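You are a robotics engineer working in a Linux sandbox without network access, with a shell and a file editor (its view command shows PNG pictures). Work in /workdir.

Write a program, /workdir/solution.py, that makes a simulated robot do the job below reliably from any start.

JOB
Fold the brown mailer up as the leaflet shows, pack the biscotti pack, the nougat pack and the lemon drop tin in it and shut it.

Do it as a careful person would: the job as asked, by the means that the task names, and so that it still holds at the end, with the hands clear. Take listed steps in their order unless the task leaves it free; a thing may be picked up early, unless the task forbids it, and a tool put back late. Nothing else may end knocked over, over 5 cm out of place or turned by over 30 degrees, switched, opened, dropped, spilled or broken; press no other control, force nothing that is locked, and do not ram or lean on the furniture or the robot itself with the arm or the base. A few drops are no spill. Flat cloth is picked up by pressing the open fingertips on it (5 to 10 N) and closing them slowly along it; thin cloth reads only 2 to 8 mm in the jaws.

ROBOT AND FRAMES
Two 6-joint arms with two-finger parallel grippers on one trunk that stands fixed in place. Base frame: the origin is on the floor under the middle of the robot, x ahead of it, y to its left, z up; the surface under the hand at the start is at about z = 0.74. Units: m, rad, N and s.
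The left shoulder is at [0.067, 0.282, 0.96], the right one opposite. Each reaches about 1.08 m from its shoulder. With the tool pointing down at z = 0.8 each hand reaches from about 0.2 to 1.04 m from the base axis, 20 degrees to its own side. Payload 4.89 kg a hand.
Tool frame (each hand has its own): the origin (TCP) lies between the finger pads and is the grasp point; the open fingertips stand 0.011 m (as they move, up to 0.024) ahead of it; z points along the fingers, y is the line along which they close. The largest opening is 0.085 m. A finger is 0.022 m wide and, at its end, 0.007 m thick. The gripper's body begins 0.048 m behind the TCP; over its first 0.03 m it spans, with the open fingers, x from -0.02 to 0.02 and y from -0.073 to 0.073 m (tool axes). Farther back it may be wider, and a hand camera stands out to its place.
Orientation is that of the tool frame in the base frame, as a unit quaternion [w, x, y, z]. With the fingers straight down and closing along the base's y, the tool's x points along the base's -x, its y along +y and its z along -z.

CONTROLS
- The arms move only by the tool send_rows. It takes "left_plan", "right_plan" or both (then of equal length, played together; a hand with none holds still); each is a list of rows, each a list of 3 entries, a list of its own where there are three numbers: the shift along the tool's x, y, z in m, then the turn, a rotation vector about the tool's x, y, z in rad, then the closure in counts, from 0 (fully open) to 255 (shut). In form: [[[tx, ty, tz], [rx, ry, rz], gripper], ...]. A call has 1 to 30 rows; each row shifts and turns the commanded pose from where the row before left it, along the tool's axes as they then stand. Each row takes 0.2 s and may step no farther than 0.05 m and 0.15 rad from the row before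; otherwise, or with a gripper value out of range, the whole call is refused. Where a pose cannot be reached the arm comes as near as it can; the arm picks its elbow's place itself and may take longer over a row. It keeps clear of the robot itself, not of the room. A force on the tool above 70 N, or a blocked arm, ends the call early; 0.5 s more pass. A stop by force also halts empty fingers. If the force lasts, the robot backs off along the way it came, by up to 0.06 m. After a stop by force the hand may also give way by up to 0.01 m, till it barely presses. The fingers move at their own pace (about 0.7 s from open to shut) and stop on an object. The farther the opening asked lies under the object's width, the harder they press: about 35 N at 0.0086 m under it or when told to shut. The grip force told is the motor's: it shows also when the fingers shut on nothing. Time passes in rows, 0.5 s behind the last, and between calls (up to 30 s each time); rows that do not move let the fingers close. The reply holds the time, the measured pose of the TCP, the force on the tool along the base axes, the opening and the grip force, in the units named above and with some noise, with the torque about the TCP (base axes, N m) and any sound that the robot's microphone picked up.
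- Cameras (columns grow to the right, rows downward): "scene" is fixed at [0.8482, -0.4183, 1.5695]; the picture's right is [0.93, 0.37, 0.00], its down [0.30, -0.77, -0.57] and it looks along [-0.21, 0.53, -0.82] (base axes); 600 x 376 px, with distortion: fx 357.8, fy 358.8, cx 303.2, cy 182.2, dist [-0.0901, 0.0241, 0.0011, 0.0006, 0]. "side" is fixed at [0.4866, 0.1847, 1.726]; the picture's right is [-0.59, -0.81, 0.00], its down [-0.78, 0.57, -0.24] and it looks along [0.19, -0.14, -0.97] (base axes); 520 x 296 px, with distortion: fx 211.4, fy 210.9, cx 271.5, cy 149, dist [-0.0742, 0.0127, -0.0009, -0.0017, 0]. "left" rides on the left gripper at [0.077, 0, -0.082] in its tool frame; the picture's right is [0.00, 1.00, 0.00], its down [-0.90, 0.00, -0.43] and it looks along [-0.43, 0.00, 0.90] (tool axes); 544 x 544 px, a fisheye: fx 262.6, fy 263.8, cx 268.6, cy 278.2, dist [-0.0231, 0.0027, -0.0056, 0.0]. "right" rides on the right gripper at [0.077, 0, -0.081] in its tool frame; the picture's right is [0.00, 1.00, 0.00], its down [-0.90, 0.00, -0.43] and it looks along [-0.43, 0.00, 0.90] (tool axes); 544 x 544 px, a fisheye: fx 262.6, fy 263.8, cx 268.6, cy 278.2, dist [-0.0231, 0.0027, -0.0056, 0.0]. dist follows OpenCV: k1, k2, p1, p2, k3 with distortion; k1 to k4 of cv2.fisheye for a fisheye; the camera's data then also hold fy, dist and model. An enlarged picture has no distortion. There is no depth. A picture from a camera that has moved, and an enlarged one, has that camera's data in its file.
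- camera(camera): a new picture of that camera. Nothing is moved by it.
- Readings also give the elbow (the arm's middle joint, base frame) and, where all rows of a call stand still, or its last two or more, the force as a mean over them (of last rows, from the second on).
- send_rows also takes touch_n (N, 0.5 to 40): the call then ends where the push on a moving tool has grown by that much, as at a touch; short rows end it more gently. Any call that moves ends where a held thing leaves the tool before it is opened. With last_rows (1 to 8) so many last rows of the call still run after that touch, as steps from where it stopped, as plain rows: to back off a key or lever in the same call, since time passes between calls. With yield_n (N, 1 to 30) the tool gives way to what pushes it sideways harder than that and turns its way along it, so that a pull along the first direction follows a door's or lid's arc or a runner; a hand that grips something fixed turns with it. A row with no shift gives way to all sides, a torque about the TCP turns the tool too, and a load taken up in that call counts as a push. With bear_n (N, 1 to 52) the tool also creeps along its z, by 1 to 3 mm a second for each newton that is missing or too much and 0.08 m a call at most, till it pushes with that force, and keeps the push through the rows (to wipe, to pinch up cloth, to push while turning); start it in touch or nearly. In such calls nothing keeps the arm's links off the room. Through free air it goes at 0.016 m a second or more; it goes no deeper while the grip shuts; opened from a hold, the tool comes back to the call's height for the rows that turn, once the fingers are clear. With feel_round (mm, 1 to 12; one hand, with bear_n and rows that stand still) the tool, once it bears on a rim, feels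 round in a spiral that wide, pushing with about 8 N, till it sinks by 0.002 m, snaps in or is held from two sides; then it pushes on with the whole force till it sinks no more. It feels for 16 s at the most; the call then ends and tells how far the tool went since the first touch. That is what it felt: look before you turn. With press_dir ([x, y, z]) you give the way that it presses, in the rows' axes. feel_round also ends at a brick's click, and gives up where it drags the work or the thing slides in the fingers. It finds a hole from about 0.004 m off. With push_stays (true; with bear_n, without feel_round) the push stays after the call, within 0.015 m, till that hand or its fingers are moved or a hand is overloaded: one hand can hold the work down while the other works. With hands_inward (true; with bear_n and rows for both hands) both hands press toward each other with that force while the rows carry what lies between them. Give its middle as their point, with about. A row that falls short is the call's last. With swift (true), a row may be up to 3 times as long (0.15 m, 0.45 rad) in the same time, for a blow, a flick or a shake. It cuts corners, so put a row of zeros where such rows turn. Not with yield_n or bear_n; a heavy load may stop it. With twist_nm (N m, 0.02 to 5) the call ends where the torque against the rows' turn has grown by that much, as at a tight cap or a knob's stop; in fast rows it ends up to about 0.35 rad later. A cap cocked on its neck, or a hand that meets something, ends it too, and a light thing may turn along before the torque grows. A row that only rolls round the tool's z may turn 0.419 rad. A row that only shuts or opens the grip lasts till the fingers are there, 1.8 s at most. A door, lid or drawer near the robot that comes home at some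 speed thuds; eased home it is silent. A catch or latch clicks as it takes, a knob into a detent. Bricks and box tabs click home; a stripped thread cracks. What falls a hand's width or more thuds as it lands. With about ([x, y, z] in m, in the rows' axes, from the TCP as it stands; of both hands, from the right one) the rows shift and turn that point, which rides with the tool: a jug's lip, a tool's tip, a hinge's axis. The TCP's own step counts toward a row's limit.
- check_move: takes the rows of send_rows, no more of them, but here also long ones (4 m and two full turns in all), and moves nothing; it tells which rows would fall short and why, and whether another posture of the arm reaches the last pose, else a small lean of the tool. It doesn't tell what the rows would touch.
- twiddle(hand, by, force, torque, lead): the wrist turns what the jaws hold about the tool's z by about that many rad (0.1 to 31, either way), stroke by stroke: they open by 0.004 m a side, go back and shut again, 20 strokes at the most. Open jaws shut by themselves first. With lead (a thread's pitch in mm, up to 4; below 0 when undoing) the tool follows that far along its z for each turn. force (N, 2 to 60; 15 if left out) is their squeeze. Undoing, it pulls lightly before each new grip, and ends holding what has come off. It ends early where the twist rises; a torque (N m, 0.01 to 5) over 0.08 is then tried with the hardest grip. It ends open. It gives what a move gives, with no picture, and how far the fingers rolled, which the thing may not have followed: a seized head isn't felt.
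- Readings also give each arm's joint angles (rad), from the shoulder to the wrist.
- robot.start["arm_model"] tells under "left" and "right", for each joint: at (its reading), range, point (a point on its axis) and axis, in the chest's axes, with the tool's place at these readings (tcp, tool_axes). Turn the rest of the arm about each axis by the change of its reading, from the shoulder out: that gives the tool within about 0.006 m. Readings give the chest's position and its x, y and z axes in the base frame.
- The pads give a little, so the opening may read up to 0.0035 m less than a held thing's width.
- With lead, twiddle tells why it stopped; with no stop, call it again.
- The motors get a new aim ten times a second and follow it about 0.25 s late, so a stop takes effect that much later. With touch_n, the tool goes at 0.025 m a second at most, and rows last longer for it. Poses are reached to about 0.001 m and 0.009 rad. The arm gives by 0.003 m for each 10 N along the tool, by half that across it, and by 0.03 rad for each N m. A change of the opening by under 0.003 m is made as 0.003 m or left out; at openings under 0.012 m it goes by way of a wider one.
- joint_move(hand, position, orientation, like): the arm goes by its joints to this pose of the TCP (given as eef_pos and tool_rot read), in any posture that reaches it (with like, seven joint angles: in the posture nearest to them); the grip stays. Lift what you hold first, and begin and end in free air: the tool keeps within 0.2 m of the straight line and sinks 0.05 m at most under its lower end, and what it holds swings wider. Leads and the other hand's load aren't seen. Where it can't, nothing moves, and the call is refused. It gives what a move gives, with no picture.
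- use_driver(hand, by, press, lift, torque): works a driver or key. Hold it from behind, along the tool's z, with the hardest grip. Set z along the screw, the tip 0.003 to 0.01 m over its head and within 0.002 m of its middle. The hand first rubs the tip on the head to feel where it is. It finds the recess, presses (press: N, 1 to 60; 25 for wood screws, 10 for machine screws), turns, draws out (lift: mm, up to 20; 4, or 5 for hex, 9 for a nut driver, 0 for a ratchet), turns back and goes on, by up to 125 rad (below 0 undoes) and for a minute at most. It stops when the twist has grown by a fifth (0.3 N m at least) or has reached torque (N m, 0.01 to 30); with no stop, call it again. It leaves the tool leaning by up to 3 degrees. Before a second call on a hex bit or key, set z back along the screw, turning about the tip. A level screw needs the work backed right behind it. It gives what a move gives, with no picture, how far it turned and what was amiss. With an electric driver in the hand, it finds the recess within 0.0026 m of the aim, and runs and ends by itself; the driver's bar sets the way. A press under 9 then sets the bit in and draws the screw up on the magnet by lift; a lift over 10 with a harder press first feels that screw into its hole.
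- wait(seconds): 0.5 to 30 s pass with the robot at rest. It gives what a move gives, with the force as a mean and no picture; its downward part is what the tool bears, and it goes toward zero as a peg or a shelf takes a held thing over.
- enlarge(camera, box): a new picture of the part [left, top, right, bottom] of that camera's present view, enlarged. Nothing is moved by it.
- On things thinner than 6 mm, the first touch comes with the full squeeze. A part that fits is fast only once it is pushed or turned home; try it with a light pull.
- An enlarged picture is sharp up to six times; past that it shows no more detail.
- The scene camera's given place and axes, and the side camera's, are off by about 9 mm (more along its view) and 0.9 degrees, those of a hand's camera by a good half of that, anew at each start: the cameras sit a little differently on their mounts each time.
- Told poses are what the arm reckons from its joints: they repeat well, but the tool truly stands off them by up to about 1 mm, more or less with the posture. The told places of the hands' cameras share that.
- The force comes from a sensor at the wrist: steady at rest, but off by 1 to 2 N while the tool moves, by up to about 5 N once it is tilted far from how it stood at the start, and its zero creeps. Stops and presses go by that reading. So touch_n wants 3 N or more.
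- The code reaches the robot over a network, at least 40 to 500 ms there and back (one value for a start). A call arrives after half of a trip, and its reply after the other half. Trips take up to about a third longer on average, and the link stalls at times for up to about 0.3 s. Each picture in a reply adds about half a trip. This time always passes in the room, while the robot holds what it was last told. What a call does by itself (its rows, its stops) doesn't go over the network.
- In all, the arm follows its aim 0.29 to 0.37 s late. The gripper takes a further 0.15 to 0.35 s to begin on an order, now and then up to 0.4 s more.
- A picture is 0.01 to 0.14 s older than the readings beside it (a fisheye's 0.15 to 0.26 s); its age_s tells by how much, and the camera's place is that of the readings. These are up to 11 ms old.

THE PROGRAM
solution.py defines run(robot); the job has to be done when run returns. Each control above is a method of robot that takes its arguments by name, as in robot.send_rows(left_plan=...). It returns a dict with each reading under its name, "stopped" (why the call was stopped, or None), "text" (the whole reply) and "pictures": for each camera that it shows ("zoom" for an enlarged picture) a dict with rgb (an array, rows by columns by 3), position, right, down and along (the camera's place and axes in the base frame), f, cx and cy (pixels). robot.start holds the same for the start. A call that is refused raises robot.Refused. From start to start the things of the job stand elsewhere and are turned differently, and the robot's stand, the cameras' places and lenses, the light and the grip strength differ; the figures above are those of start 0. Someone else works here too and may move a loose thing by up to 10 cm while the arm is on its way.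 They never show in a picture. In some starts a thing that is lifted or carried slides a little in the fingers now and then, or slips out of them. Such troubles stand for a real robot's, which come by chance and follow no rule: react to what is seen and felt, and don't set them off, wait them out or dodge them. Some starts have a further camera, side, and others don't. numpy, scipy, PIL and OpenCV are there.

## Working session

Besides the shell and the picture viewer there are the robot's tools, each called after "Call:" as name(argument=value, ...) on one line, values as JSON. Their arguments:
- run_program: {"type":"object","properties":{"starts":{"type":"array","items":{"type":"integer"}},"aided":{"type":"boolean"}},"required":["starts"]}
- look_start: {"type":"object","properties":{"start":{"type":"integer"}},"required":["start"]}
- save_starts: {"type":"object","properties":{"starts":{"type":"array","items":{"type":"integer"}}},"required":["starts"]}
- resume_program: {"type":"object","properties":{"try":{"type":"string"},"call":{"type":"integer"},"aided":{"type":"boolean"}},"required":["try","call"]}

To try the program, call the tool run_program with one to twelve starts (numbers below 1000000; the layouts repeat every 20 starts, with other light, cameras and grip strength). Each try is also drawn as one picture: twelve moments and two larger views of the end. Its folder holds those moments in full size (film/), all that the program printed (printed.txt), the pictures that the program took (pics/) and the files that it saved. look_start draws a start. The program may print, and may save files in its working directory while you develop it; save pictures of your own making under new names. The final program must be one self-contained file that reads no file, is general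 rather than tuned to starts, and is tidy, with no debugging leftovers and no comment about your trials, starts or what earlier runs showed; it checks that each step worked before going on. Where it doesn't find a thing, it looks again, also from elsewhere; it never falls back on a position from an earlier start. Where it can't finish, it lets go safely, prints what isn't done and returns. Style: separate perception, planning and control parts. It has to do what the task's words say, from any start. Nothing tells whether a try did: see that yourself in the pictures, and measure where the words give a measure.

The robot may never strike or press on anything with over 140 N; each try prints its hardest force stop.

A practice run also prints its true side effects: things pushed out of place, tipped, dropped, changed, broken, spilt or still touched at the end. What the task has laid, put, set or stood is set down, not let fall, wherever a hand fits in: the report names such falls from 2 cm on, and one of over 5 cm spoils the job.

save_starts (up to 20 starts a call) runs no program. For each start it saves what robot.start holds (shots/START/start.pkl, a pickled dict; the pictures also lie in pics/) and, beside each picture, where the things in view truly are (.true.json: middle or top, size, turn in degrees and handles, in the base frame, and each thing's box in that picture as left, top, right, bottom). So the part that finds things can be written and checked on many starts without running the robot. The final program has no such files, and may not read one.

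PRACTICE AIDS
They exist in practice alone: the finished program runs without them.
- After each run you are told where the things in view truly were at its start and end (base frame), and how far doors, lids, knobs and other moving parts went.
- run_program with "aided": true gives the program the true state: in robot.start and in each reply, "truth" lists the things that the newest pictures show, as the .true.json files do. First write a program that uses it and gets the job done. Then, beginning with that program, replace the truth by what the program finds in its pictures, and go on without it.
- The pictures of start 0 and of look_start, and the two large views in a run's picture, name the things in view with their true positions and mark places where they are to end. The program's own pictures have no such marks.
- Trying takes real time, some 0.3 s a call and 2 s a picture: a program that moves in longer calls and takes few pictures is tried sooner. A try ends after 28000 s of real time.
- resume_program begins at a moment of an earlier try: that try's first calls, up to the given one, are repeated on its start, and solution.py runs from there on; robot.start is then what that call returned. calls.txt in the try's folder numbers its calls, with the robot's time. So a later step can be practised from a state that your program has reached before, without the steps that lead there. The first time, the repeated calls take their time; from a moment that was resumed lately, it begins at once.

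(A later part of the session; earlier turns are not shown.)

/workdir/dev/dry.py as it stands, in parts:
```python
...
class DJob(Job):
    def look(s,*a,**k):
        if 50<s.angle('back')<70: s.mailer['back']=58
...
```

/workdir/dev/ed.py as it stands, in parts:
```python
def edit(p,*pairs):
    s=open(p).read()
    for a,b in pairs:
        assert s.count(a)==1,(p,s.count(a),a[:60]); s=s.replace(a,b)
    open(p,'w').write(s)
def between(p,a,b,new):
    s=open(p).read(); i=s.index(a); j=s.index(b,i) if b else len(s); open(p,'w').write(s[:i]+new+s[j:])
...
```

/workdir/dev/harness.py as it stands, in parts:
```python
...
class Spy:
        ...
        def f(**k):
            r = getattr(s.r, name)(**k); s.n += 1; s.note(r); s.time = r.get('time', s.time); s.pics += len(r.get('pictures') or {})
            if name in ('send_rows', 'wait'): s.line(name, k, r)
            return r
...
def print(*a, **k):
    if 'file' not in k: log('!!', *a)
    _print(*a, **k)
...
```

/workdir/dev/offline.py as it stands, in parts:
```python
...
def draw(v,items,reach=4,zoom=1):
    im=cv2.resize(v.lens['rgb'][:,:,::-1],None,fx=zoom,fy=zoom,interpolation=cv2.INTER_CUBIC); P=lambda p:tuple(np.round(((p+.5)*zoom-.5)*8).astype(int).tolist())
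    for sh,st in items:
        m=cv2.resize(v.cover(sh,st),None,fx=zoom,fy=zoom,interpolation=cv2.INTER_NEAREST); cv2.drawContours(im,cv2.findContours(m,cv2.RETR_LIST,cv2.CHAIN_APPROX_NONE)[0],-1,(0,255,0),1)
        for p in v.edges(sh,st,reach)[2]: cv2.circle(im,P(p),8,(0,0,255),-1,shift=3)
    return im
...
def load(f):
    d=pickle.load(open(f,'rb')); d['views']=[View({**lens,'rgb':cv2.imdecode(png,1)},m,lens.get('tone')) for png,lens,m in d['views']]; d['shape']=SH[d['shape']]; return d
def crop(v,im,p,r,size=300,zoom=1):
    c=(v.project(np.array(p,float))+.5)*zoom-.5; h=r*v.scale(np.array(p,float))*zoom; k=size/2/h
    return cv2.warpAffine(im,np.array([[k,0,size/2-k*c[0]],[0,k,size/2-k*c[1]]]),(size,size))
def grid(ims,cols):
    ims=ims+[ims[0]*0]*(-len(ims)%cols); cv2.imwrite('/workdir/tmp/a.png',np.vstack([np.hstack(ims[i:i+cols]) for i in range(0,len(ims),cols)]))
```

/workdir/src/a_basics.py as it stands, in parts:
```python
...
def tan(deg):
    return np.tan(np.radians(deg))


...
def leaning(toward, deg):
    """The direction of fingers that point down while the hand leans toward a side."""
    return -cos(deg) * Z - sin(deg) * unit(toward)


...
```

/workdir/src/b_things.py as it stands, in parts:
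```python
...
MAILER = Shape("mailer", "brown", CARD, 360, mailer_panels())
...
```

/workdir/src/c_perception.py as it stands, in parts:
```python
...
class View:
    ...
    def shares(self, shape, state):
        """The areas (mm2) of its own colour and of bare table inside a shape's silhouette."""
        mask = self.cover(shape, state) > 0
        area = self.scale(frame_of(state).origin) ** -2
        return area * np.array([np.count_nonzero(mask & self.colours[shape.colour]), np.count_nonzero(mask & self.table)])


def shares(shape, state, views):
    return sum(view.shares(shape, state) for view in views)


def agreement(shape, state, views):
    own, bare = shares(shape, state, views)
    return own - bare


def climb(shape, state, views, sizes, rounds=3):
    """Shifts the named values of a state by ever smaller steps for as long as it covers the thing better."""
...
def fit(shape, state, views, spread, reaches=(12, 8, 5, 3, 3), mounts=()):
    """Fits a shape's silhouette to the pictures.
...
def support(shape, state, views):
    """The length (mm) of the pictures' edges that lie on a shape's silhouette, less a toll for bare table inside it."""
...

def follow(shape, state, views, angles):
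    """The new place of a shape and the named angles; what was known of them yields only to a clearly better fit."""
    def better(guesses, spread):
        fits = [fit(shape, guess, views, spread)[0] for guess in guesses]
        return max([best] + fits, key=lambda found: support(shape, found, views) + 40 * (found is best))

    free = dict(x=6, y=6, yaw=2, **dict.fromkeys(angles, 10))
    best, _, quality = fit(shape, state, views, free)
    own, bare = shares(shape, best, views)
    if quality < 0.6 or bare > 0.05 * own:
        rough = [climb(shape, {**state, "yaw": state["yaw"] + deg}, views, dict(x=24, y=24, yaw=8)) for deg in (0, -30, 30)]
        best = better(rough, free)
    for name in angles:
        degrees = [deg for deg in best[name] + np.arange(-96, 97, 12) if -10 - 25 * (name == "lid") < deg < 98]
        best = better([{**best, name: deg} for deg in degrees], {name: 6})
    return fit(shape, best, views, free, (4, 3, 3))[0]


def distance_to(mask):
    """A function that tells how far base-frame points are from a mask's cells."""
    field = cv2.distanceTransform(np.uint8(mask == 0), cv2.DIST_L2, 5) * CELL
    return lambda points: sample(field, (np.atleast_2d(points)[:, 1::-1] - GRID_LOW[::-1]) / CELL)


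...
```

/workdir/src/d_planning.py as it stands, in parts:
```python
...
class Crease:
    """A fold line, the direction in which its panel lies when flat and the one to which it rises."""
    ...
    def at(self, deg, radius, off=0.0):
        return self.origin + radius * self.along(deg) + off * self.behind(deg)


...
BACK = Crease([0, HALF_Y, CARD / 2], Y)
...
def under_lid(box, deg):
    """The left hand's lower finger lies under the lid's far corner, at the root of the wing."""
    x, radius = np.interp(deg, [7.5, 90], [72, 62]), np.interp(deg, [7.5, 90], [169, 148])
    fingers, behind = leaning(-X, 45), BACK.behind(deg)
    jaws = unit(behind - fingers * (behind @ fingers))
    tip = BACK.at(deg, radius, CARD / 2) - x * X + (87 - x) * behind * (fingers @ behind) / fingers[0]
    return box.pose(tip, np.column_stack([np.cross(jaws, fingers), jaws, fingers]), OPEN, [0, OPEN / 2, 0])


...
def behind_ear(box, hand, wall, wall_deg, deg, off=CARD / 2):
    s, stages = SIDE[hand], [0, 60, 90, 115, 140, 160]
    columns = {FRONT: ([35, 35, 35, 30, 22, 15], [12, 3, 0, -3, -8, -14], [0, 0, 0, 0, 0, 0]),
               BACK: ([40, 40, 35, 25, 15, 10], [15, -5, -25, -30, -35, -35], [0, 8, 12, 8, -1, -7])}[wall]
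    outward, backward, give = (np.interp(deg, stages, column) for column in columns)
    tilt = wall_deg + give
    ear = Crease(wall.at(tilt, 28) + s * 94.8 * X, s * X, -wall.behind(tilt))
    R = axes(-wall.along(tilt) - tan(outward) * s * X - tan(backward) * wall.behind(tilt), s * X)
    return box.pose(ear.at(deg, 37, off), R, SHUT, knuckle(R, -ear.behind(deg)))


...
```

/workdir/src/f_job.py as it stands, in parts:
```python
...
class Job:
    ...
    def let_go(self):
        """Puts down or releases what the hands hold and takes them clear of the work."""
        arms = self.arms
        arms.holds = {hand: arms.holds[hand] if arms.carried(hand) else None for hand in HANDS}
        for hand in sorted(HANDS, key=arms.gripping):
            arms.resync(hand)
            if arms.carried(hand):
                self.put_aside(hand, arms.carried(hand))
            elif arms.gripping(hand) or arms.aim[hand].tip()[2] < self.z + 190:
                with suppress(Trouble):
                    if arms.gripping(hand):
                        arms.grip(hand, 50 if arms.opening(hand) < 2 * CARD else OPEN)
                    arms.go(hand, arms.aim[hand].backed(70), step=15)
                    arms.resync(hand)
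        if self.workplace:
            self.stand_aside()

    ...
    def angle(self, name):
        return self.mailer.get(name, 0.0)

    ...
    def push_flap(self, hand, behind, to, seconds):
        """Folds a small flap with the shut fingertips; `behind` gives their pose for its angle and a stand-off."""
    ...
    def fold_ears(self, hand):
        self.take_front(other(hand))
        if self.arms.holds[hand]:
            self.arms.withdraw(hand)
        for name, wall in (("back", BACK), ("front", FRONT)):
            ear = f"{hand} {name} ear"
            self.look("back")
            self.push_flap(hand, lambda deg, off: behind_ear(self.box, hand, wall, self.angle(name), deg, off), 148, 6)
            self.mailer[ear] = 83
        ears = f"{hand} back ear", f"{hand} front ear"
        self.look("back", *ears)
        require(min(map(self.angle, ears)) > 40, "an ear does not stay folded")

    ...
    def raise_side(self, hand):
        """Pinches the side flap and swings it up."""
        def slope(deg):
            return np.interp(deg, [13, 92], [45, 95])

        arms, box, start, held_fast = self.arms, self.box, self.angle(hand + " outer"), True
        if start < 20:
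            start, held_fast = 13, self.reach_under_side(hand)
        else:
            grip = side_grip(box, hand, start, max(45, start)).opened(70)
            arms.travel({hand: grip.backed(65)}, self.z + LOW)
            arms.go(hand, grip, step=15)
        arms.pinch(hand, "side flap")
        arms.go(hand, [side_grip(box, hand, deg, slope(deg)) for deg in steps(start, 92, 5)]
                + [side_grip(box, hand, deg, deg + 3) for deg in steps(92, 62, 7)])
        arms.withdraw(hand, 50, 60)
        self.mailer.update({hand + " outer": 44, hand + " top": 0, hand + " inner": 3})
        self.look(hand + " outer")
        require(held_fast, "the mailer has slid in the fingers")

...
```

```bash
cd /workdir && ls runs | tail -12; ls runs/063_start208 | head -30; cat dev/ed.py; cat dev/offline.py; cat dev/evalf.py
```

```text
062_start209
062_start210
062_start211
062_start213
062_start214
063_start200
063_start203
063_start205
063_start208
063_start216
063_start217
063_start219
calls.txt
ck_0.txt
ck_1.txt
ck_2.txt
ck_3.txt
film
film.png
log.txt
look_0002_find_mai.pkl
look_0012_calibleft_mai.pkl
look_0012_find_mai.pkl
look_0016_calibscene_mai.pkl
look_0016_confirm_lem.pkl
look_0016_find_bis.pkl
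look_0016_find_lem.pkl
look_0016_find_nou.pkl
look_0019_confirm_bis.pkl
look_0026_confirm_bis.pkl
look_0030_confirm_bis.pkl
look_0036_confirm_bis.pkl
look_0040_confirm_lem.pkl
look_0047_confirm_lem.pkl
look_0050_confirm_lem.pkl
look_0056_confirm_lem.pkl
look_0061_follow_mai.pkl
look_0080_follow_mai.pkl
look_0084_calibscene_mai.pkl
look_0089_follow_mai.pkl
look_0096_follow_mai.pkl
look_0110_follow_mai.pkl
def edit(p,*pairs):
    s=open(p).read()
    for a,b in pairs:
        assert s.count(a)==1,(p,s.count(a),a[:60]); s=s.replace(a,b)
    open(p,'w').write(s)
def between(p,a,b,new):
    s=open(p).read(); i=s.index(a); j=s.index(b,i) if b else len(s); open(p,'w').write(s[:i]+new+s[j:])
A,B,C,D,E,F=['/workdir/src/'+n+'.py' for n in 'a_basics b_things c_perception d_planning e_control f_job'.split()]; H='/workdir/dev/harness.py'
"""offline helpers (dev only)"""
import json,glob,pickle,time,sys
for _f in sorted(glob.glob('/workdir/src/[a-d]_*.py')): exec(open(_f).read())
np.set_printoptions(precision=1,suppress=True,linewidth=200)
def pic(path):
    d=json.load(open(path+'.json')); d['rgb']=cv2.imread(path+'.png')[:,:,::-1].copy(); return d
def truth0(s):
    T={}
    for f in glob.glob(f'/workdir/shots/{s}/pics/*.true.json'):
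        for t in json.load(open(f))['things']: T[t['name'].replace('brown mailer','mailer')]=t
    return T
def err(st,t,per=360): return np.array([st['x']-t['centre'][0]*1000,st['y']-t['centre'][1]*1000,wrap(st['yaw']-t['yaw'],per)])
def draw(v,items,reach=4,zoom=1):
    im=cv2.resize(v.lens['rgb'][:,:,::-1],None,fx=zoom,fy=zoom,interpolation=cv2.INTER_CUBIC); P=lambda p:tuple(np.round(((p+.5)*zoom-.5)*8).astype(int).tolist())
    for sh,st in items:
        m=cv2.resize(v.cover(sh,st),None,fx=zoom,fy=zoom,interpolation=cv2.INTER_NEAREST); cv2.drawContours(im,cv2.findContours(m,cv2.RETR_LIST,cv2.CHAIN_APPROX_NONE)[0],-1,(0,255,0),1)
        for p in v.edges(sh,st,reach)[2]: cv2.circle(im,P(p),8,(0,0,255),-1,shift=3)
    return im
SH={s.name:s for s in (MAILER,)+GOODS}
def load(f):
    d=pickle.load(open(f,'rb')); d['views']=[View({**lens,'rgb':cv2.imdecode(png,1)},m,lens.get('tone')) for png,lens,m in d['views']]; d['shape']=SH[d['shape']]; return d
def crop(v,im,p,r,size=300,zoom=1):
    c=(v.project(np.array(p,float))+.5)*zoom-.5; h=r*v.scale(np.array(p,float))*zoom; k=size/2/h
    return cv2.warpAffine(im,np.array([[k,0,size/2-k*c[0]],[0,k,size/2-k*c[1]]]),(size,size))
def grid(ims,cols):
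    ims=ims+[ims[0]*0]*(-len(ims)%cols); cv2.imwrite('/workdir/tmp/a.png',np.vstack([np.hstack(ims[i:i+cols]) for i in range(0,len(ims),cols)]))
"""evalf.py glob : replays follow() on stored views"""
exec(open('/workdir/dev/offline.py').read())
from multiprocessing import Pool
cv2.setNumThreads(1)
def one(f):
    d=load(f); t=d['truth']; t0=time.process_time(); st=follow(MAILER,d['state'],d['views'][:N],d['extra'])
    return f.split('/')[-2][:11]+f[-20:-15],np.hypot(st['x']-t['x'],st['y']-t['y']),abs(wrap(st['yaw']-t['yaw'])),{n:(round(d['state'].get(n,0)),round(st[n]),round(t[n])) for n in d['extra']},time.process_time()-t0
for N in (4,):
    with Pool() as P: R=P.map(one,sorted(f for g in sys.argv[1:] for f in glob.glob(f'/workdir/runs/{g}*/look_*follow_mai.pkl')))
    print(N,len(R),'pos',np.percentile([r[1] for r in R],[50,90,100]),'yaw',np.percentile([r[2] for r in R],[50,90,100]),'t',np.mean([r[4] for r in R]).round(1))
    for r in R:
        if r[1]>2.5 or any(abs(v[1]-v[2])>(14 if 'ear' in n else 5) for n,v in r[3].items()): print('  ',r[0],round(r[1],1),r[3])
```

```bash
cd /workdir && awk '/== 3/,0' runs/063_start208/log.txt | head -80 | cut -c1-190
```

```text
== 3 fold the back wall up (call 123, 182 s)
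124 grip<let_go R[26 -54 42]w50 f=83
125 let_go<carry_mailer R[26 -54 112]w50
126 arrive<travel L[-250 -37 200]w85 R[249 -44 200]w85
127 arrive<travel R[25 -54 100]w40
131   LOOK mai err[0.1 -0.4 -0.4] f=83/83 b=0/-0 bare0.00 2.5s
132 take_front<carry_mailer R[25 -58 39]w40 box[0 0]0
133 grip<pinch R[26 -58 37]w3 box[0 1]0
134 take_front<carry_mailer R[25 -53 37]w3 box[0 1]-1 f=90
135 carry_mailer<set_up R[25 -99 37]w3 box[0 -44]-1
136 grip<let_go R[26 -54 41]w50 box[0 1]0 f=83
137 let_go<carry_mailer R[26 -53 111]w50
138 arrive<travel L[-250 -40 200]w85 R[251 -41 199]w85
142   LOOK mai err[-0.2 -0.1 -0.1] f=84/83 bare0.00 1.3s
143 arrive<travel R[24 -64 99]w40 box[0 0]0
147   LOOK mai err[-0.1 -0.3 -0.1] f=84/83 b=0/-0 bare0.00 3.0s
148 take_front<raise_back R[25 -58 38]w40
149 grip<pinch R[25 -58 36]w3
150 take_front<raise_back R[25 -54 37]w3 box[-1 1]0 f=90
151 raise_back<fold_back L[-84 216 107]w85 R[25 -35 146]w3 box[-1 16]0 tilt20 f=70
152 arrive<raise_back L[-84 216 37]w85
153 raise_back<fold_back L[-43 216 37]w85 box[0 17]-1 tilt19
154 raise_back<fold_back R[25 -48 91]w3 box[0 5]0 tilt8 f=82
155 lower<raise_back R[25 -54 67]w3 box[0 1]-1 tilt3 f=86
156 lower<raise_back R[25 -53 37]w3 f=92
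157 lower<raise_back R[25 -53 37]w3
158 grip<withdraw R[25 -53 38]w30 box[1 1]-1 tilt3 f=83
159 withdraw<raise_back R[25 -54 97]w30 box[2 1]-2 tilt2
160 arrive<raise_back R[-4 1 112]w0 box[3 0]-2 tilt1
161 arrive<hold_base R[-4 1 23]w0 box[4 0]-2 tilt1
162 hold_base<raise_back R[-4 1 7]w0 box[4 -1]-2
163 bear<hold_base R[-4 1 4]w0 RF[3 -8 30]
167   LOOK mai err[0.4 0.1 -0.5] b=0/0 bare0.01 2.0s
!! While trying to fold the back wall up: the lid does not rest on the finger.
168 let_go L[-106 212 87]w85 RF[4 -7 30] box[0 0]0
169 let_go R[12 -10 57]w0 box[3 -1]0
170 arrive<travel L[-246 -50 201]w85 R[252 -30 199]w85
171 arrive<travel L[-248 -51 200]w85
175   LOOK mai err[-0.0 -0.8 -0.4] lid=-0/0 f=84/83 b=0/-0 bare0.00 4.7s
176 arrive<travel R[25 -65 98]w40 box[0 1]0
180   LOOK mai err[-0.0 -1.1 -0.4] f=84/83 b=0/-0 bare0.00 3.0s
181 take_front<raise_back R[25 -58 39]w40
182 grip<pinch R[25 -58 37]w3
183 take_front<raise_back R[25 -54 37]w3 box[0 1]-1 f=90
184 raise_back<fold_back L[-82 215 107]w85 R[25 -35 147]w3 box[0 17]0 tilt20 f=70
185 arrive<raise_back L[-82 216 37]w85
186 raise_back<fold_back L[-43 216 37]w85 box[1 17]-1 tilt20
187 raise_back<fold_back R[26 -49 93]w3 box[1 5]-1 tilt8 f=82
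188 lower<raise_back R[26 -54 68]w3 box[1 1]-1 tilt3 f=86
189 lower<raise_back R[25 -53 38]w3 f=92
190 lower<raise_back R[26 -54 38]w3
191 grip<withdraw R[26 -53 39]w30 box[2 1]-1 tilt2 f=83
192 withdraw<raise_back R[25 -54 99]w30 box[3 1]-2 tilt2
193 arrive<raise_back R[-4 0 114]w0 box[4 0]-2 tilt1
194 arrive<hold_base R[-4 1 23]w0
195 hold_base<raise_back R[-4 1 7]w0 box[5 -1]-2 tilt1
196 bear<hold_base R[-4 1 4]w0 RF[4 -7 29] box[5 -1]-3
200   LOOK mai err[-0.1 0.4 0.5] b=1/0 bare0.01 1.9s
!! While trying to fold the back wall up: the lid does not rest on the finger.
201 let_go L[-105 212 87]w85 RF[4 -6 30] box[0 0]-1
202 let_go R[11 -11 57]w0 box[2 -2]0
203 arrive<travel L[-245 -59 201]w85 R[252 -20 201]w85
207   LOOK mai err[-0.1 -0.3 -0.5] lid=-0/0 f=84/83 b=1/-0 bare0.00 3.9s
208 arrive<travel R[25 -66 98]w40 box[0 0]1
212   LOOK mai err[-0.1 -0.6 -0.6] f=84/83 b=1/-0 bare0.00 2.5s
213 take_front<raise_back R[26 -58 39]w40 box[0 1]1
214 grip<pinch R[26 -58 37]w3 box[0 1]0
215 take_front<raise_back R[26 -54 38]w3 f=90
216 raise_back<fold_back L[-83 215 106]w85 R[26 -34 147]w3 box[0 17]0 tilt20 f=70
217 arrive<raise_back L[-83 216 37]w85
218 raise_back<fold_back L[-43 216 37]w85 LF[-1 3 -1] box[2 17]0 tilt20
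219 raise_back<fold_back R[26 -49 92]w3 box[1 5]0 tilt8 f=83
220 lower<raise_back R[26 -54 67]w3 box[1 1]0 tilt3 f=87
221 lower<raise_back R[26 -54 38]w3 f=93
222 lower<raise_back R[26 -54 38]w3
223 grip<withdraw R[26 -54 39]w30 box[2 1]-1 tilt2 f=83
224 withdraw<raise_back R[25 -54 98]w30 box[3 0]-1 tilt1
225 arrive<raise_back R[-4 1 113]w0 box[4 0]-2 tilt1
226 arrive<hold_base R[-4 0 23]w0 box[4 -1]-2 tilt1
227 hold_base<raise_back R[-4 1 7]w0
```

```bash
cd /workdir && awk '/== 3/,/== 4/' runs/063_start200/log.txt | head -40 | cut -c1-190
```

```text
== 3 fold the back wall up (call 175, 240 s)
176 raise_back<fold_back L[-82 216 108]w85 R[25 -34 150]w3 box[0 16]0 tilt20 f=70
177 arrive<raise_back L[-82 216 38]w85
178 raise_back<fold_back L[-42 217 37]w85 box[1 17]-1 tilt20
179 raise_back<fold_back R[25 -48 95]w3 box[0 5]-1 tilt8 f=82
180 lower<raise_back R[25 -53 70]w3 box[1 1]0 tilt3 f=86
181 lower<raise_back R[25 -53 40]w3 box[0 1]0 tilt3 f=92
182 lower<raise_back R[25 -53 40]w3
183 grip<withdraw R[25 -53 41]w30 f=83
184 withdraw<raise_back R[26 -53 100]w30 box[1 1]-1 tilt3
185 arrive<raise_back R[-5 1 114]w0
186 arrive<hold_base R[-4 0 23]w0 box[1 0]-1 tilt3
187 hold_base<raise_back R[-4 1 7]w0
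188 bear<hold_base R[-4 2 4]w0 RF[2 -5 29] box[1 0]-1 b=4 lid=3
192   LOOK mai err[0.4 0.7 0.4] b=6/4 bare0.01 1.9s
193 raise_back<fold_back L[-61 13 150]w85 RF[2 -2 30] b=85 lid=9
194 raise_back<fold_back L[-61 54 149]w85 RF[2 -2 31] b=73 lid=6
195 grip<pinch L[-52 55 141]w3 LF[-1 4 1] RF[2 -2 31] b=90 lid=2
196 ease<leave_base R[-5 1 26]w0 box[3 -7]1 b=83 lid=6
197 arrive<travel R[249 -43 200]w0 box[3 -8]1
198 fold_back L[-52 90 138]w3 box[3 -3]0 b=73 lid=1
199 grip<withdraw L[-54 91 140]w50 b=66
200 withdraw<fold_back L[-104 104 188]w50 box[1 -4]2 b=62
204   LOOK mai err[0.4 -0.3 -0.1] f=83/82 b=63/62 lid=-0/1 bare0.00 4.8s
== 4 fold the right ears in (call 204, 289 s)
```

```bash
cd /workdir && awk '/== 4/,0' runs/063_start203/log.txt | cut -c1-200 | head -120
```

```text
== 4 fold the right ears in (call 131, 207 s)
132 arrive<travel L[-70 -64 98]w40 box[1 1]0
133 arrive<travel L[-69 -65 95]w40
137   LOOK mai err[-1.2 -1.4 0.1] f=83/82 b=63/62 bare0.00 3.0s
138 take_front<fold_ears L[-50 -59 39]w40
139 grip<pinch L[-49 -58 37]w3 box[0 0]0
140 take_front<fold_ears L[-50 -54 37]w3 f=90
144   LOOK mai err[-0.2 -0.9 0.4] b=61/60 bare0.00 1.7s
145 arrive<push_flap R[152 118 43]w0 box[0 1]0 b=59
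146 push_flap<fold_ears R[123 92 18]w0
147 push_flap<fold_ears R[75 46 34]w0 box[0 2]1 b=55 RbE=144
148 wait<push_flap b=53
149 push_flap<fold_ears R[177 37 93]w0 box[0 1]0 RbE=83
153   LOOK mai err[-0.1 -0.5 0.4] b=53/53 bare0.00 1.6s
154 arrive<push_flap R[150 -87 69]w0 box[0 0]0
155 push_flap<fold_ears R[125 -79 33]w0
156 push_flap<fold_ears R[75 -29 26]w0 box[1 0]0 RfE=150
157 wait<push_flap
158 push_flap<fold_ears R[177 -27 85]w0 box[0 0]0 RfE=88
162   LOOK mai err[-0.0 -0.4 0.4] b=53/54 RbE=84/83 RfE=75/88 bare0.00 3.8s
== 5 fold the left ears in (call 162, 270 s)
163 arrive<travel R[69 -53 97]w40
167   LOOK mai err[-0.2 -0.4 0.4] f=90/90 b=54/54 bare0.00 2.6s
168 take_front<fold_ears R[50 -54 39]w40
169 grip<pinch R[50 -54 37]w3
170 take_front<fold_ears R[50 -54 37]w3
171 grip<withdraw L[-50 -54 39]w40
172 withdraw<fold_ears L[-84 -54 144]w40
176   LOOK mai err[-0.4 -0.9 0.3] b=54/54 bare0.00 1.5s
177 arrive<push_flap L[-152 121 36]w0 box[1 1]0
178 push_flap<fold_ears L[-124 94 13]w0
179 push_flap<fold_ears L[-75 50 35]w0 LbE=146
180 wait<push_flap
181 push_flap<fold_ears L[-177 49 94]w0 box[0 1]0 LbE=85
185   LOOK mai err[-0.1 -0.8 0.3] b=51/51 bare0.01 1.5s
186 arrive<push_flap L[-151 -87 69]w0 box[1 1]0
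187 push_flap<fold_ears L[-125 -79 34]w0 box[0 1]0
188 push_flap<fold_ears L[-74 -28 26]w0 box[0 0]1 LfE=149
189 wait<push_flap
190 push_flap<fold_ears L[-177 -27 84]w0 box[0 1]0 LfE=87
194   LOOK mai err[-0.6 -0.8 0.3] b=52/52 LbE=89/85 LfE=3/87 bare0.01 5.2s
!! While trying to fold the left ears in: an ear does not stay folded.
195 let_go L[-216 -29 143]w0 box[1 1]0
196 grip<let_go R[52 -54 41]w50 f=83
197 let_go R[74 -54 107]w50
198 arrive<travel L[-252 -34 200]w85 R[249 -46 200]w85
202   LOOK mai err[-0.2 -1.5 0.3] lid=1/0 f=84/83 b=52/52 bare0.00 4.8s
203 arrive<travel R[69 -62 96]w40 box[0 2]0
207   LOOK mai err[-0.4 -1.4 0.3] f=84/83 b=52/52 bare0.00 3.2s
208 take_front<fold_ears R[51 -58 39]w40 box[0 1]0
209 grip<pinch R[51 -57 37]w3 box[0 0]0
210 take_front<fold_ears R[51 -54 37]w3 f=90
214   LOOK mai err[-0.5 -1.3 0.2] b=52/53 bare0.00 1.7s
215 arrive<push_flap L[-151 122 34]w0 RF[-0 1 4] box[1 1]0
216 push_flap<fold_ears L[-123 94 12]w0
217 push_flap<fold_ears L[-75 52 35]w0 b=49 LbE=145
218 wait<push_flap
219 push_flap<fold_ears L[-177 51 94]w0 LbE=85
223   LOOK mai err[-0.9 -0.3 0.2] b=49/49 bare0.02 1.7s
224 arrive<push_flap L[-151 -87 69]w0 box[1 0]0
225 push_flap<fold_ears L[-125 -79 33]w0
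226 push_flap<fold_ears L[-75 -28 25]w0 RF[1 -1 4] LfE=148
227 wait<push_flap box[1 0]1
228 push_flap<fold_ears L[-177 -28 85]w0 box[1 0]0 LfE=87
232   LOOK mai err[-1.2 -0.4 0.2] b=50/50 LbE=89/85 LfE=3/87 bare0.01 4.0s
!! While trying to fold the left ears in: an ear does not stay folded.
233 let_go L[-217 -28 142]w0
234 grip<let_go R[52 -54 40]w50 f=83
235 let_go R[73 -54 107]w50
236 arrive<travel L[-251 -35 200]w85 R[249 -45 200]w85
240   LOOK mai err[-1.0 -1.2 0.3] lid=1/0 f=84/83 b=49/50 bare0.00 4.0s
241 arrive<travel R[69 -63 95]w40 box[1 1]0
245   LOOK mai err[-1.0 -1.2 0.3] f=84/83 b=49/50 bare0.00 2.6s
246 take_front<fold_ears R[51 -58 39]w40
247 grip<pinch R[50 -57 37]w3
248 take_front<fold_ears R[50 -54 38]w3 box[1 0]0 f=89
252   LOOK mai err[-0.8 -0.8 0.1] b=50/50 bare0.00 1.4s
253 arrive<push_flap L[-152 124 30]w0 box[1 1]0
254 push_flap<fold_ears L[-126 99 13]w0 LF[-6 4 10]
255 push_flap<fold_ears L[-75 53 35]w0 box[1 2]0 LbE=146
256 wait<push_flap
257 push_flap<fold_ears L[-177 56 94]w0 box[1 1]0 LbE=86
261   LOOK mai err[-0.7 -0.3 0.1] b=47/47 bare0.02 1.3s
262 arrive<push_flap L[-150 -87 68]w0
263 push_flap<fold_ears L[-126 -78 32]w0
264 push_flap<fold_ears L[-75 -28 25]w0 box[1 0]0 LfE=148
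265 wait<push_flap
266 push_flap<fold_ears L[-178 -27 85]w0 box[1 1]0 LfE=88
270   LOOK mai err[-1.0 -0.9 0.1] b=48/49 LbE=91/86 LfE=3/88 bare0.01 4.2s
!! While trying to fold the left ears in: an ear does not stay folded.
271 let_go L[-218 -29 142]w0
272 grip<let_go R[51 -54 41]w50 f=83
273 let_go R[73 -54 107]w50
274 arrive<travel L[-251 -36 201]w85 R[249 -45 200]w85
278   LOOK mai err[-0.8 -1.4 0.1] lid=1/0 f=84/83 b=49/49 bare0.00 4.1s
279 arrive<travel R[69 -63 96]w40
283   LOOK mai err[-0.8 -1.4 0.1] f=84/83 b=49/49 bare0.00 2.9s
284 take_front<fold_ears R[51 -57 39]w40
285 grip<pinch R[50 -57 37]w3
286 take_front<fold_ears R[50 -54 37]w3 f=89
290   LOOK mai err[-0.9 -0.6 0.1] b=49/49 bare0.00 1.6s
291 arrive<push_flap L[-152 124 30]w0
292 push_flap<fold_ears L[-134 106 17]w10 STOP  the force on the tool passed its limit at 70 N (the readings are from
!! While trying to fold the left ears in: a hand ran into something.
293 let_go L[-178 151 48]w0
294 grip<let_go R[51 -54 41]w50 f=83
295 let_go R[73 -53 107]w50
296 arrive<travel L[-251 -35 200]w85 R[249 -45 201]w85
300   LOOK mai err[-0.9 -0.6 0.1] lid=1/0 f=84/83 b=49/50 bare0.00 4.3s
== FAILED 5
```

```bash
cd /workdir && grep -h "LOOK.*E=" runs/0[56]*/log.txt | cut -c1-120; echo; grep -h "LOOK.* f=" runs/06[0-3]*/log.txt | grep -o " f=[-0-9]*/[-0-9]*" | sort | uniq -c | sort -k1 -n | awk '{printf "%s:%s ", $2, $1}'
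```

```text
211   LOOK mai err[-0.1 0.7 -0.1] b=53/54 RbE=84/84 RfE=88/86 bare0.00 0.2s
243   LOOK mai err[-0.4 0.8 -0.1] b=53/54 LbE=91/88 LfE=77/88 bare0.00 0.2s
193   LOOK mai err[-0.4 0.3 0.5] b=55/55 RbE=85/84 RfE=77/87 bare0.00 0.1s
225   LOOK mai err[-0.1 0.4 -0.5] b=51/51 LbE=91/85 LfE=81/86 bare0.00 0.2s
153   LOOK mai err[0.2 -0.2 0.0] b=55/54 RbE=83/84 RfE=78/86 bare0.00 0.2s
185   LOOK mai err[0.5 0.2 0.1] b=52/52 LbE=87/84 LfE=85/87 bare0.00 0.2s
154   LOOK mai err[0.6 -0.5 0.4] b=65/53 RbE=77/83 RfE=76/88 bare0.01 0.1s
186   LOOK mai err[0.1 -0.7 0.4] b=56/55 LbE=85/82 LfE=88/87 bare0.00 0.7s
182   LOOK mai err[-0.6 -0.8 0.1] b=55/55 RbE=85/85 RfE=83/88 bare0.01 1.1s
208   LOOK mai err[-0.7 -0.9 0.3] b=52/53 RbE=84/84 RfE=78/88 bare0.01 1.0s
240   LOOK mai err[-1.1 -1.3 0.1] b=52/53 LbE=79/84 LfE=85/86 bare0.02 0.9s
224   LOOK mai err[-0.5 0.2 0.3] b=55/55 RbE=84/84 RfE=78/88 bare0.01 4.7s
256   LOOK mai err[-0.6 0.6 0.3] b=54/54 LbE=85/86 LfE=84/87 bare0.01 4.1s
179   LOOK mai err[0.5 -0.6 -0.2] b=52/53 RbE=83/84 RfE=75/88 bare0.01 5.6s
211   LOOK mai err[0.2 -0.3 -0.2] b=53/54 LbE=90/87 LfE=70/88 bare0.01 4.5s
234   LOOK mai err[-0.2 -0.5 -0.1] b=52/52 RbE=81/82 RfE=73/89 bare0.01 4.0s
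266   LOOK mai err[-0.3 -0.6 0.0] b=51/51 LbE=88/85 LfE=60/87 bare0.00 5.0s
162   LOOK mai err[-0.0 -0.4 0.4] b=53/54 RbE=84/83 RfE=75/88 bare0.00 3.8s
194   LOOK mai err[-0.6 -0.8 0.3] b=52/52 LbE=89/85 LfE=3/87 bare0.01 5.2s
232   LOOK mai err[-1.2 -0.4 0.2] b=50/50 LbE=89/85 LfE=3/87 bare0.01 4.0s
270   LOOK mai err[-1.0 -0.9 0.1] b=48/49 LbE=91/86 LfE=3/88 bare0.01 4.2s
232   LOOK mai err[0.3 0.2 0.1] b=52/52 RbE=84/84 RfE=87/88 bare0.00 4.3s
264   LOOK mai err[0.1 0.7 0.2] b=51/51 LbE=88/86 LfE=70/86 bare0.00 4.9s
213   LOOK mai err[-0.5 -0.0 0.1] b=54/54 RbE=84/85 RfE=81/88 bare0.00 4.0s
259   LOOK mai err[-0.1 -0.1 0.5] b=54/52 LbE=87/84 LfE=89/88 bare0.00 4.7s
203   LOOK mai err[-0.0 0.3 -0.4] b=54/53 RbE=84/84 RfE=71/88 bare0.01 4.0s
235   LOOK mai err[-0.9 0.1 0.4] b=52/52 LbE=88/85 LfE=75/87 bare0.02 4.6s
208   LOOK mai err[0.5 -0.3 -0.4] b=54/54 RbE=83/83 RfE=80/87 bare0.01 4.2s
240   LOOK mai err[0.2 -0.8 -0.5] b=52/52 LbE=88/86 LfE=81/88 bare0.01 4.9s

f=-0/-0:1 f=-2/-0:1 f=-2/0:1 f=0/-0:1 f=105/83:1 f=21/21:1 f=76/77:1 f=77/77:1 f=77/89:1 f=81/88:1 f=82/88:1 f=83/88:1 f=84/82:1 f=84/84:1 f=86/88:1 f=87/88:1 f=88/88:1 f=89/89:1 f=91/90:1 f=92/90:1 f=93/83:1 f=-1/-0:2 f=21/20:2 f=90/89:2 f=90/90:2 f=19/20:4 f=-0/0:6 f=0/0:6 f=83/82:7 f=20/20:9 f=83/83:12 f=-1/0:14 f=84/83:21 
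```

```bash
cd /workdir && nproc && cat > dev/evalalt.py <<'EOF'
exec(open('/workdir/dev/offline.py').read())
from multiprocessing import Pool
cv2.setNumThreads(1)
def one(f):
    d=load(f); t=d['truth']; views=d['views']; angles=d['extra']; out=[]
    if not angles or not t: return out
    free = dict(x=6, y=6, yaw=2, **dict.fromkeys(angles, 10))
    best,_,q=fit(MAILER,d['state'],views,free)
    if np.hypot(best['x']-t['x'],best['y']-t['y'])>6: return out
    for name in angles:
        degrees = [deg for deg in best[name] + np.arange(-96, 97, 12) if -10 - 25 * (name == "lid") < deg < 98]
        fits=[fit(MAILER,{**best,name:deg},views,{name:6})[0] for deg in degrees]
        s0,a0=support(MAILER,best,views),agreement(MAILER,best,views)
        alt=max(fits,key=lambda s:support(MAILER,s,views)); ds=support(MAILER,alt,views)-s0
        if (ds>25 and abs(alt[name]-best[name])>5) or abs(best[name]-t[name])>(20 if 'ear' in n_(name) else 6):
            out.append(f"{f.split('/')[-2]}{f[-20:-15]} {name}: prior {d['state'].get(name,0):.0f} fit {best[name]:.0f} alt {alt[name]:.0f} true {t[name]:.0f} dsupp {ds:.0f} dagree {agreement(MAILER,alt,views)-a0:.0f}")
        if ds>40: best=alt
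    return out
n_=lambda n:n
with Pool() as P: R=P.map(one,sorted(f for g in sys.argv[1:] for f in glob.glob(f'/workdir/runs/{g}*/look_*follow_mai.pkl')))
for r in R:
    for l in r:
        if 'left outer: prior 44' not in l: print(l)
EOF
time python3 dev/evalalt.py 059 06
```

```text
2
059_start12_0270 front: prior 90 fit 77 alt 82 true 84 dsupp 45 dagree 227
059_start15_0323 back: prior 74 fit 69 alt 67 true 53 dsupp 55 dagree 5338
059_start15_0376 back: prior 75 fit 70 alt 67 true 54 dsupp 75 dagree 5378
063_start203_0162 right front ear: prior 83 fit 79 alt 8 true 88 dsupp 29 dagree -77
063_start203_0194 left front ear: prior 83 fit 75 alt 7 true 87 dsupp 59 dagree 14
063_start203_0232 left front ear: prior 83 fit 75 alt 7 true 87 dsupp 48 dagree 13
063_start203_0270 left front ear: prior 83 fit 76 alt 7 true 88 dsupp 63 dagree 34
063_start205_0223 back: prior 61 fit 61 alt 51 true 52 dsupp 758 dagree 20021
063_start216_0183 front: prior 82 fit 90 alt 91 true 83 dsupp 0 dagree -1235
063_start216_0188 front: prior 93 fit 104 alt 85 true 83 dsupp 28 dagree 9615
063_start216_0218 front: prior 90 fit 80 alt 35 true 89 dsupp 0 dagree 5745
063_start216_0560 lid: prior 90 fit 98 alt 93 true 91 dsupp -0 dagree 0
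063_start219_0302 front: prior 89 fit 82 alt 82 true 88 dsupp 5 dagree 13
063_start219_0541 lid: prior 90 fit 111 alt 80 true 91 dsupp -5 dagree 387
real	5m47.350s
user	11m13.931s
sys	0m2.561s
```

```bash
cd /workdir && cat > tmp/v.py <<'EOF'
exec(open('/workdir/dev/offline.py').read())
ims=[]
for f in ('063_start216/look_0183','063_start216/look_0218'):
    d=load(f'/workdir/runs/{f}_follow_mai.pkl'); t=d['truth']; t={**t,'z':d['state']['z']}
    for v in d['views']:
        im=draw(v,[(MAILER,t)],8,2); ims.append(crop(v,im,[t['x'],t['y'],770],190,380,2))
grid(ims,4)
EOF
python3 tmp/v.py
```

```text
(no output)
```

View /workdir/tmp/a.png

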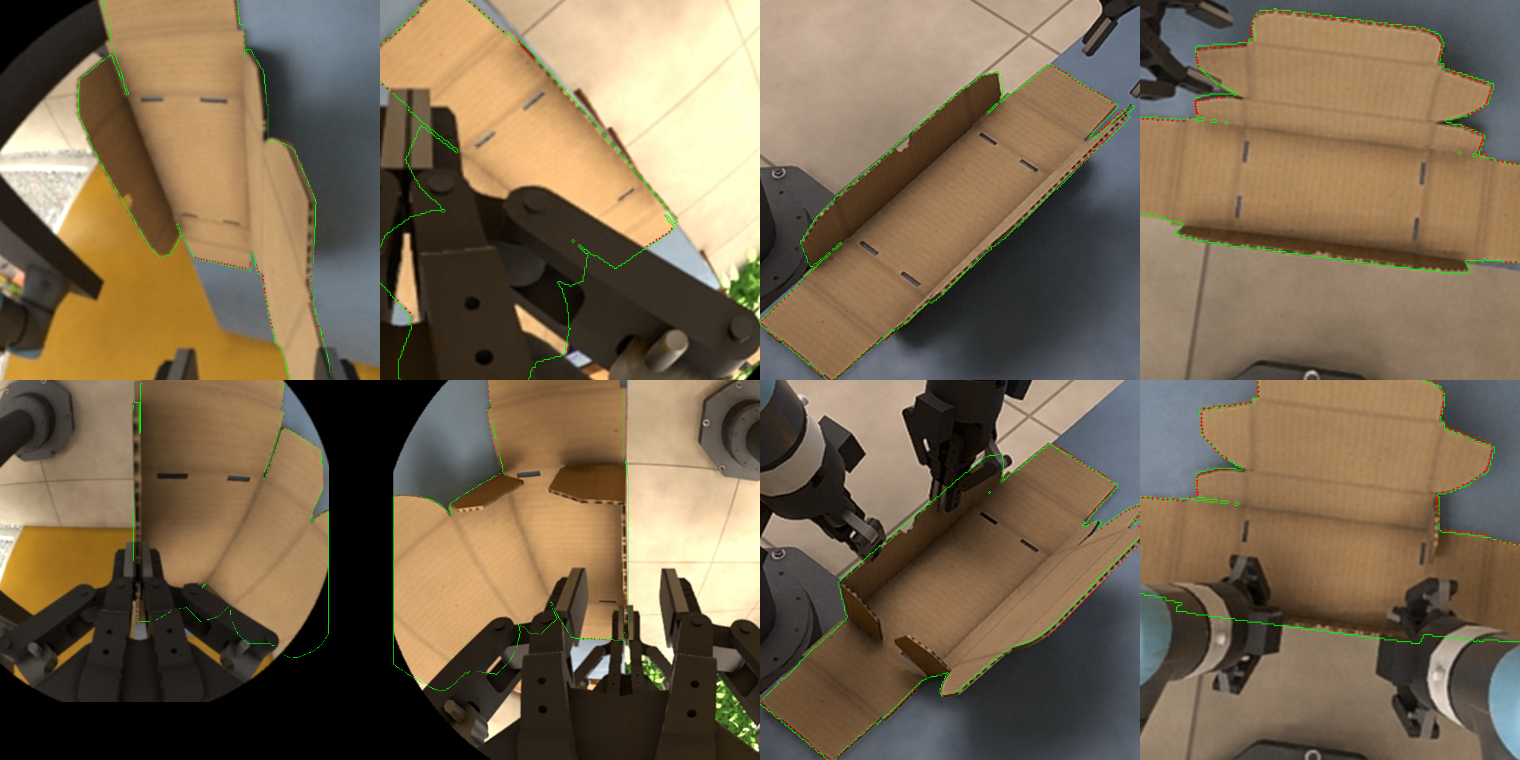

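```bash
cd /workdir && cp -r src bak/src_063 && python3 - <<'EOF'
exec(open('dev/ed.py').read())
between(C,'def follow(','def distance_to','''def follow(shape, state, views, angles):
    """The new place of a shape and the named angles; what was known of them yields only to a clearly better fit."""
    def better(known, guesses, spread):
        bar = agreement(shape, known, views) + 150
        fits = [fit(shape, guess, views, spread)[0] for guess in guesses]
        rivals = [found for found in fits if agreement(shape, found, views) > bar]
        return max([known] + rivals, key=lambda found: support(shape, found, views) + 40 * (found is known))

    free = dict(x=6, y=6, yaw=2, **dict.fromkeys(angles, 10))
    best, _, quality = fit(shape, state, views, free)
    own, bare = shares(shape, best, views)
    if quality < 0.6 or bare > 0.05 * own:
        rough = [climb(shape, {**state, "yaw": state["yaw"] + deg}, views, dict(x=24, y=24, yaw=8)) for deg in (0, -30, 30)]
        best = better(best, rough, free)
    for name in angles:
        degrees = [deg for deg in best[name] + np.arange(-96, 97, 12) if -10 - 25 * (name == "lid") < deg < 98]
        best = better({**best, name: state.get(name, 0.0)}, [{**best, name: deg} for deg in degrees], {name: 6})
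    return fit(shape, best, views, {**free, **dict.fromkeys(angles, 2)}, (4, 3, 3))[0]


''')
edit(D,('''    x, radius = np.interp(deg, [7.5, 90], [72, 62]), np.interp(deg, [7.5, 90], [169, 148])
    fingers, behind = leaning(-X, 45), BACK.behind(deg)
''','''    x, radius = np.interp(deg, [7.5, 90], [66, 62]), np.interp(deg, [7.5, 90], [169, 148])
    fingers, behind = leaning(-X, np.interp(deg, [7.5, 45], [56, 45])), BACK.behind(deg)
'''),
('''ear = Crease(wall.at(tilt, 28) + s * 94.8 * X''','''ear = Crease(wall.at(tilt, 27.5 + off / tan(tilt)) + s * 94.8 * X'''))
edit(F,('''            ear = f"{hand} {name} ear"
            self.look("back")
            self.push_flap(hand, lambda deg, off: behind_ear(self.box, hand, wall, self.angle(name), deg, off), 148, 6)
            self.mailer[ear] = 83
''','''            ear = f"{hand} {name} ear"
            if self.angle(ear) <= 40:
                self.look("back")
                self.push_flap(hand, lambda deg, off: behind_ear(self.box, hand, wall, self.angle(name), deg, off), 148, 6)
                self.mailer[ear] = 85
'''))
EOF
sed -i "s/f.split('\/')\[-2\]\[:11\]/f.split('\/')[-2][:12]/" dev/evalf.py; time python3 dev/evalf.py 059 06 | cut -c1-150; cat dev/dry.py
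```

```text
4 420 pos [ 0.8  1.4 24.1] yaw [0.2 0.5 0.9] t 1.9
   059_start12_0331 0.2 {'left outer': (44, 41, 49)}
   059_start12_0579 2.0 {'lid': (86, 85, 91), 'left wing': (94, 94, 90), 'right wing': (88, 88, 89), 'tuck': (90, 89, 88)}
   059_start15_0265 20.1 {'front': (84, 62, 82), 'back': (90, 85, 62), 'right outer': (54, 49, 51), 'right top': (54, 52, 31), 'right inner': (54, 54,
   059_start15_0270 20.0 {'back': (85, 84, 62)}
   059_start15_0277 24.0 {'front': (62, 57, 82), 'right outer': (50, 50, 51)}
   059_start15_0301 17.5 {'front': (57, 64, 82), 'back': (90, 74, 52), 'right outer': (54, 48, 51), 'right top': (54, 52, 27), 'right inner': (54, 54,
   059_start15_0307 17.2 {'front': (65, 64, 82), 'back': (74, 74, 52)}
   059_start15_0323 0.9 {'back': (74, 67, 53)}
   059_start15_0330 22.8 {'front': (83, 58, 83), 'right outer': (48, 47, 51)}
   059_start15_0354 17.2 {'front': (83, 66, 83), 'back': (90, 75, 53), 'right outer': (54, 48, 51), 'right top': (54, 52, 26), 'right inner': (54, 54,
   059_start15_0360 17.8 {'front': (65, 65, 83), 'back': (75, 75, 53)}
   059_start15_0376 0.9 {'back': (75, 67, 54)}
   059_start15_0383 24.1 {'front': (83, 57, 83), 'right outer': (49, 47, 50)}
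   059_start15_0407 17.2 {'front': (82, 65, 83), 'back': (90, 76, 54), 'right outer': (54, 48, 51), 'right top': (54, 52, 26), 'right inner': (54, 54,
   060_start15_0323 1.8 {'left outer': (44, 40, 51)}
   063_start200_0345 0.4 {'left outer': (44, 41, 52)}
   063_start205_0341 1.4 {'left outer': (44, 40, 50)}
   063_start216_0188 1.0 {'front': (93, 89, 83), 'back': (63, 63, 62)}
   063_start216_0273 1.6 {'front': (90, 90, 83), 'right outer': (0, 1, 0)}
   063_start216_0289 4.0 {'right outer': (44, 40, 41)}
   063_start216_0337 1.6 {'left outer': (44, 40, 51)}
   063_start217_0313 1.0 {'left outer': (44, 41, 50)}
   063_start219_0318 0.5 {'left outer': (44, 41, 51)}
"""dry.py x [x..] : runs the folding steps without a robot and checks the joints' reach along all paths"""
import glob,pickle,sys
for _f in sorted(glob.glob('/workdir/src/*.py')): exec(open(_f).read())
start=pickle.load(open('/workdir/shots/0/start.pkl','rb')); J=[0,1,3,4,5,6]
class Arm:
    def __init__(s,h):
        m=start['arm_model'][h]; s.at,s.rng,s.P,s.A=(np.array(m[k])[J] for k in ('at','range','point','axis')); s.P=s.P*1000+960*Z; s.tcp=np.array(m['tcp'])*1000+960*Z; s.R=np.array(m['tool_axes']).T; s.q=s.at.copy()
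    def fk(s,q):
        R,t,ax=np.eye(3),np.zeros(3),[]
        for p,a,d in zip(s.P,s.A,q-s.at):
            ax.append((R@p+t,R@a)); Q=turn(a,np.degrees(d)); R,t=R@Q,t+R@(p-Q@p)
        return R@s.tcp+t,R@s.R,ax
    def ik(s,pose):
        for _ in range(40):
            p,R,ax=s.fk(s.q); e=np.r_[pose.p-p,200*Rotation.from_matrix(pose.R@R.T).as_rotvec()]
            if np.linalg.norm(e)<.3: break
            Jm=np.array([np.r_[np.cross(a,p-o),200*a] for o,a in ax]).T
            s.q=np.clip(s.q+np.clip(np.linalg.solve(Jm.T@Jm+20*np.eye(6),Jm.T@e),-.2,.2),*s.rng.T)
        s.low=min(o[2] for o,_ in ax[2:])
        return np.linalg.norm(e)
class R0: start=start; Refused=KeyError
class Dry(Arms):
    def __init__(s): s.aim={}; super().__init__(R0); s.arm={h:Arm(h) for h in HANDS}; s.rec=[]
    def send(s,tracks,**o):
        fr=sys._getframe(1)
        while type(fr.f_locals.get('self')).__name__!='DJob': fr=fr.f_back
        for h,ps in tracks.items():
            for p in ps: a=s.arm[h]; e=a.ik(p); s.rec.append((fr.f_code.co_name,h,e,a.q.copy(),a.low))
            s.aim[h]=ps[-1]
        s.clicks=2
    def resync(s,h): pass
    def wait(s,t): pass
    def check_holds(s): pass
    def pinch(s,h,t,*a): s.grip(h,0); s.holds[h]=t
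    def clasp(s,h,t,w): s.grip(h,w); s.holds[h]=t
    def feel(s,h,d): return 740
    def force(s,h): return 10*Z
    def opening(s,h): return max(9,s.aim[h].opening) if h in s.aim else 85
class DJob(Job):
    def look(s,*a,**k):
        if 50<s.angle('back')<70: s.mailer['back']=58
Eyes=lambda r:None
for x in map(float,sys.argv[1:]):
    j=DJob(R0); j.arms=Dry(); j.workplace=Frame([x,0,740],-90); j.mailer=state_of(j.workplace); out=[]
    for k,(what,step,_) in enumerate(j.plan()):
        if k<2 or 'pack' in what: continue
        j.arms.rec=[]
        try: step()
        except Trouble as t: out.append(f'{k}:{t}')
        for key in dict.fromkeys(r[:2] for r in j.arms.rec):
            rs=[r for r in j.arms.rec if r[:2]==key]; q=np.array([r[3] for r in rs]); rng=j.arms.arm[key[1]].rng; m=np.minimum(q-rng[:,0],rng[:,1]-q).min(0); e=max(r[2] for r in rs)
            if e>1 or m.min()<.2 or m[2]<.45 or np.abs(np.sin(q[:,4])).min()<.2: out.append(f'{k}:{key[0]}/{key[1][0]} j{m.argmin()+1} {m.min():.2f}'+(f' SHORT{e:.0f}' if e>1 else '')+(' sing' if np.abs(np.sin(q[:,4])).min()<.2 else ''))
    print(x,'; '.join(out))
real	7m53.237s
user	13m31.093s
sys	0m2.471s
```

```bash
cd /workdir && python3 - <<'EOF'
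exec(open('dev/ed.py').read())
edit(F,('''        arms = self.arms
        if arms.holds[hand] != "front wall":
''','''        arms = self.arms
        if "front wall" not in arms.holds.values():
            self.mailer["front"] = min(self.angle("front"), 83)
        if arms.holds[hand] != "front wall":
'''),('''{hand + " outer": 44, hand''','''{hand + " outer": 46, hand'''))
EOF
grep LOOK runs/063_start216/log.txt | awk '$1>260' | cut -c1-90 | head -40; python3 dev/dry.py 500 570; ls dev; cat dev/evals.py 2>/dev/null | head -40
```

```text
264   LOOK mai err[-0.1 -0.4 0.5] b=54/52 bare0.00 1.7s
273   LOOK mai err[-0.7 1.5 -0.3] f=83/83 Rout=1/0 bare0.00 3.1s
289   LOOK mai err[-1.1 3.9 -0.1] Rout=40/41 bare0.00 1.5s
321   LOOK mai err[-0.4 0.9 0.5] f=83/88 Lout=0/0 bare0.00 2.8s
337   LOOK mai err[-0.2 1.5 0.4] Lout=40/51 bare0.00 1.4s
370   LOOK mai err[-0.0 -1.6 0.8] lid=1/1 bare0.00 1.8s
384   LOOK mai err[-0.2 -1.7 -0.3] lid=-19/-19 bare0.00 1.5s
399   LOOK mai err[-0.3 -1.8 -0.3] bare0.00 0.2s
405   LOOK mai err[-0.5 -1.8 -0.3] bare0.02 0.2s
416   LOOK mai err[-0.3 -0.9 0.2] bare0.01 0.2s
433   LOOK mai err[-0.3 -0.8 0.2] bare0.00 0.2s
439   LOOK mai err[-0.3 -0.7 0.2] bare0.02 0.2s
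451   LOOK mai err[-0.3 -1.1 0.2] bare0.01 0.2s
468   LOOK mai err[-0.2 -0.8 0.2] bare0.01 0.2s
474   LOOK mai err[-0.1 -1.0 0.1] bare0.01 0.2s
486   LOOK mai err[-0.5 -0.2 0.1] bare0.00 0.2s
493   LOOK mai err[-0.5 -0.0 0.1] lid=-19/-18 bare0.03 1.7s
504   LOOK mai err[-0.5 -2.2 -0.3] LW=88/90 bare0.03 1.7s
512   LOOK mai err[-0.5 -1.2 -0.4] lid=-18/-18 bare0.01 1.8s
523   LOOK mai err[-0.1 -1.9 -0.2] RW=85/90 bare0.01 1.7s
538   LOOK mai err[0.0 -0.1 0.4] lid=-14/-16 tuck=62/63 bare0.01 2.8s
560   LOOK mai err[0.2 -1.2 -0.2] lid=88/91 tuck=90/88 bare0.01 3.1s
500.0 3:fold_back/l j4 0.29; 4:push_flap/r j3 0.23; 5:push_flap/l j3 0.23; 6:reach_under_side/r j3 0.43; 6:raise_side/r j3 0.43; 7:reach_under_side/l j3 0.43; 7:raise_side/l j3 0.43; 7:lock_side/r j3 0.29; 8:open_lid/l j3 0.40
570.0 3:fold_back/l j3 0.44; 4:push_flap/r j3 0.41; 5:push_flap/l j3 0.41; 7:lock_side/r j3 0.40
base.py
build.py
cam.py
core.py
dbg.py
dry.py
ed.py
evalalt.py
evalf.py
fold.py
geom.py
harness.py
last.sh
lg.sh
lg2.sh
mk.sh
mont.py
offline.py
smoke.py
sum.py
```

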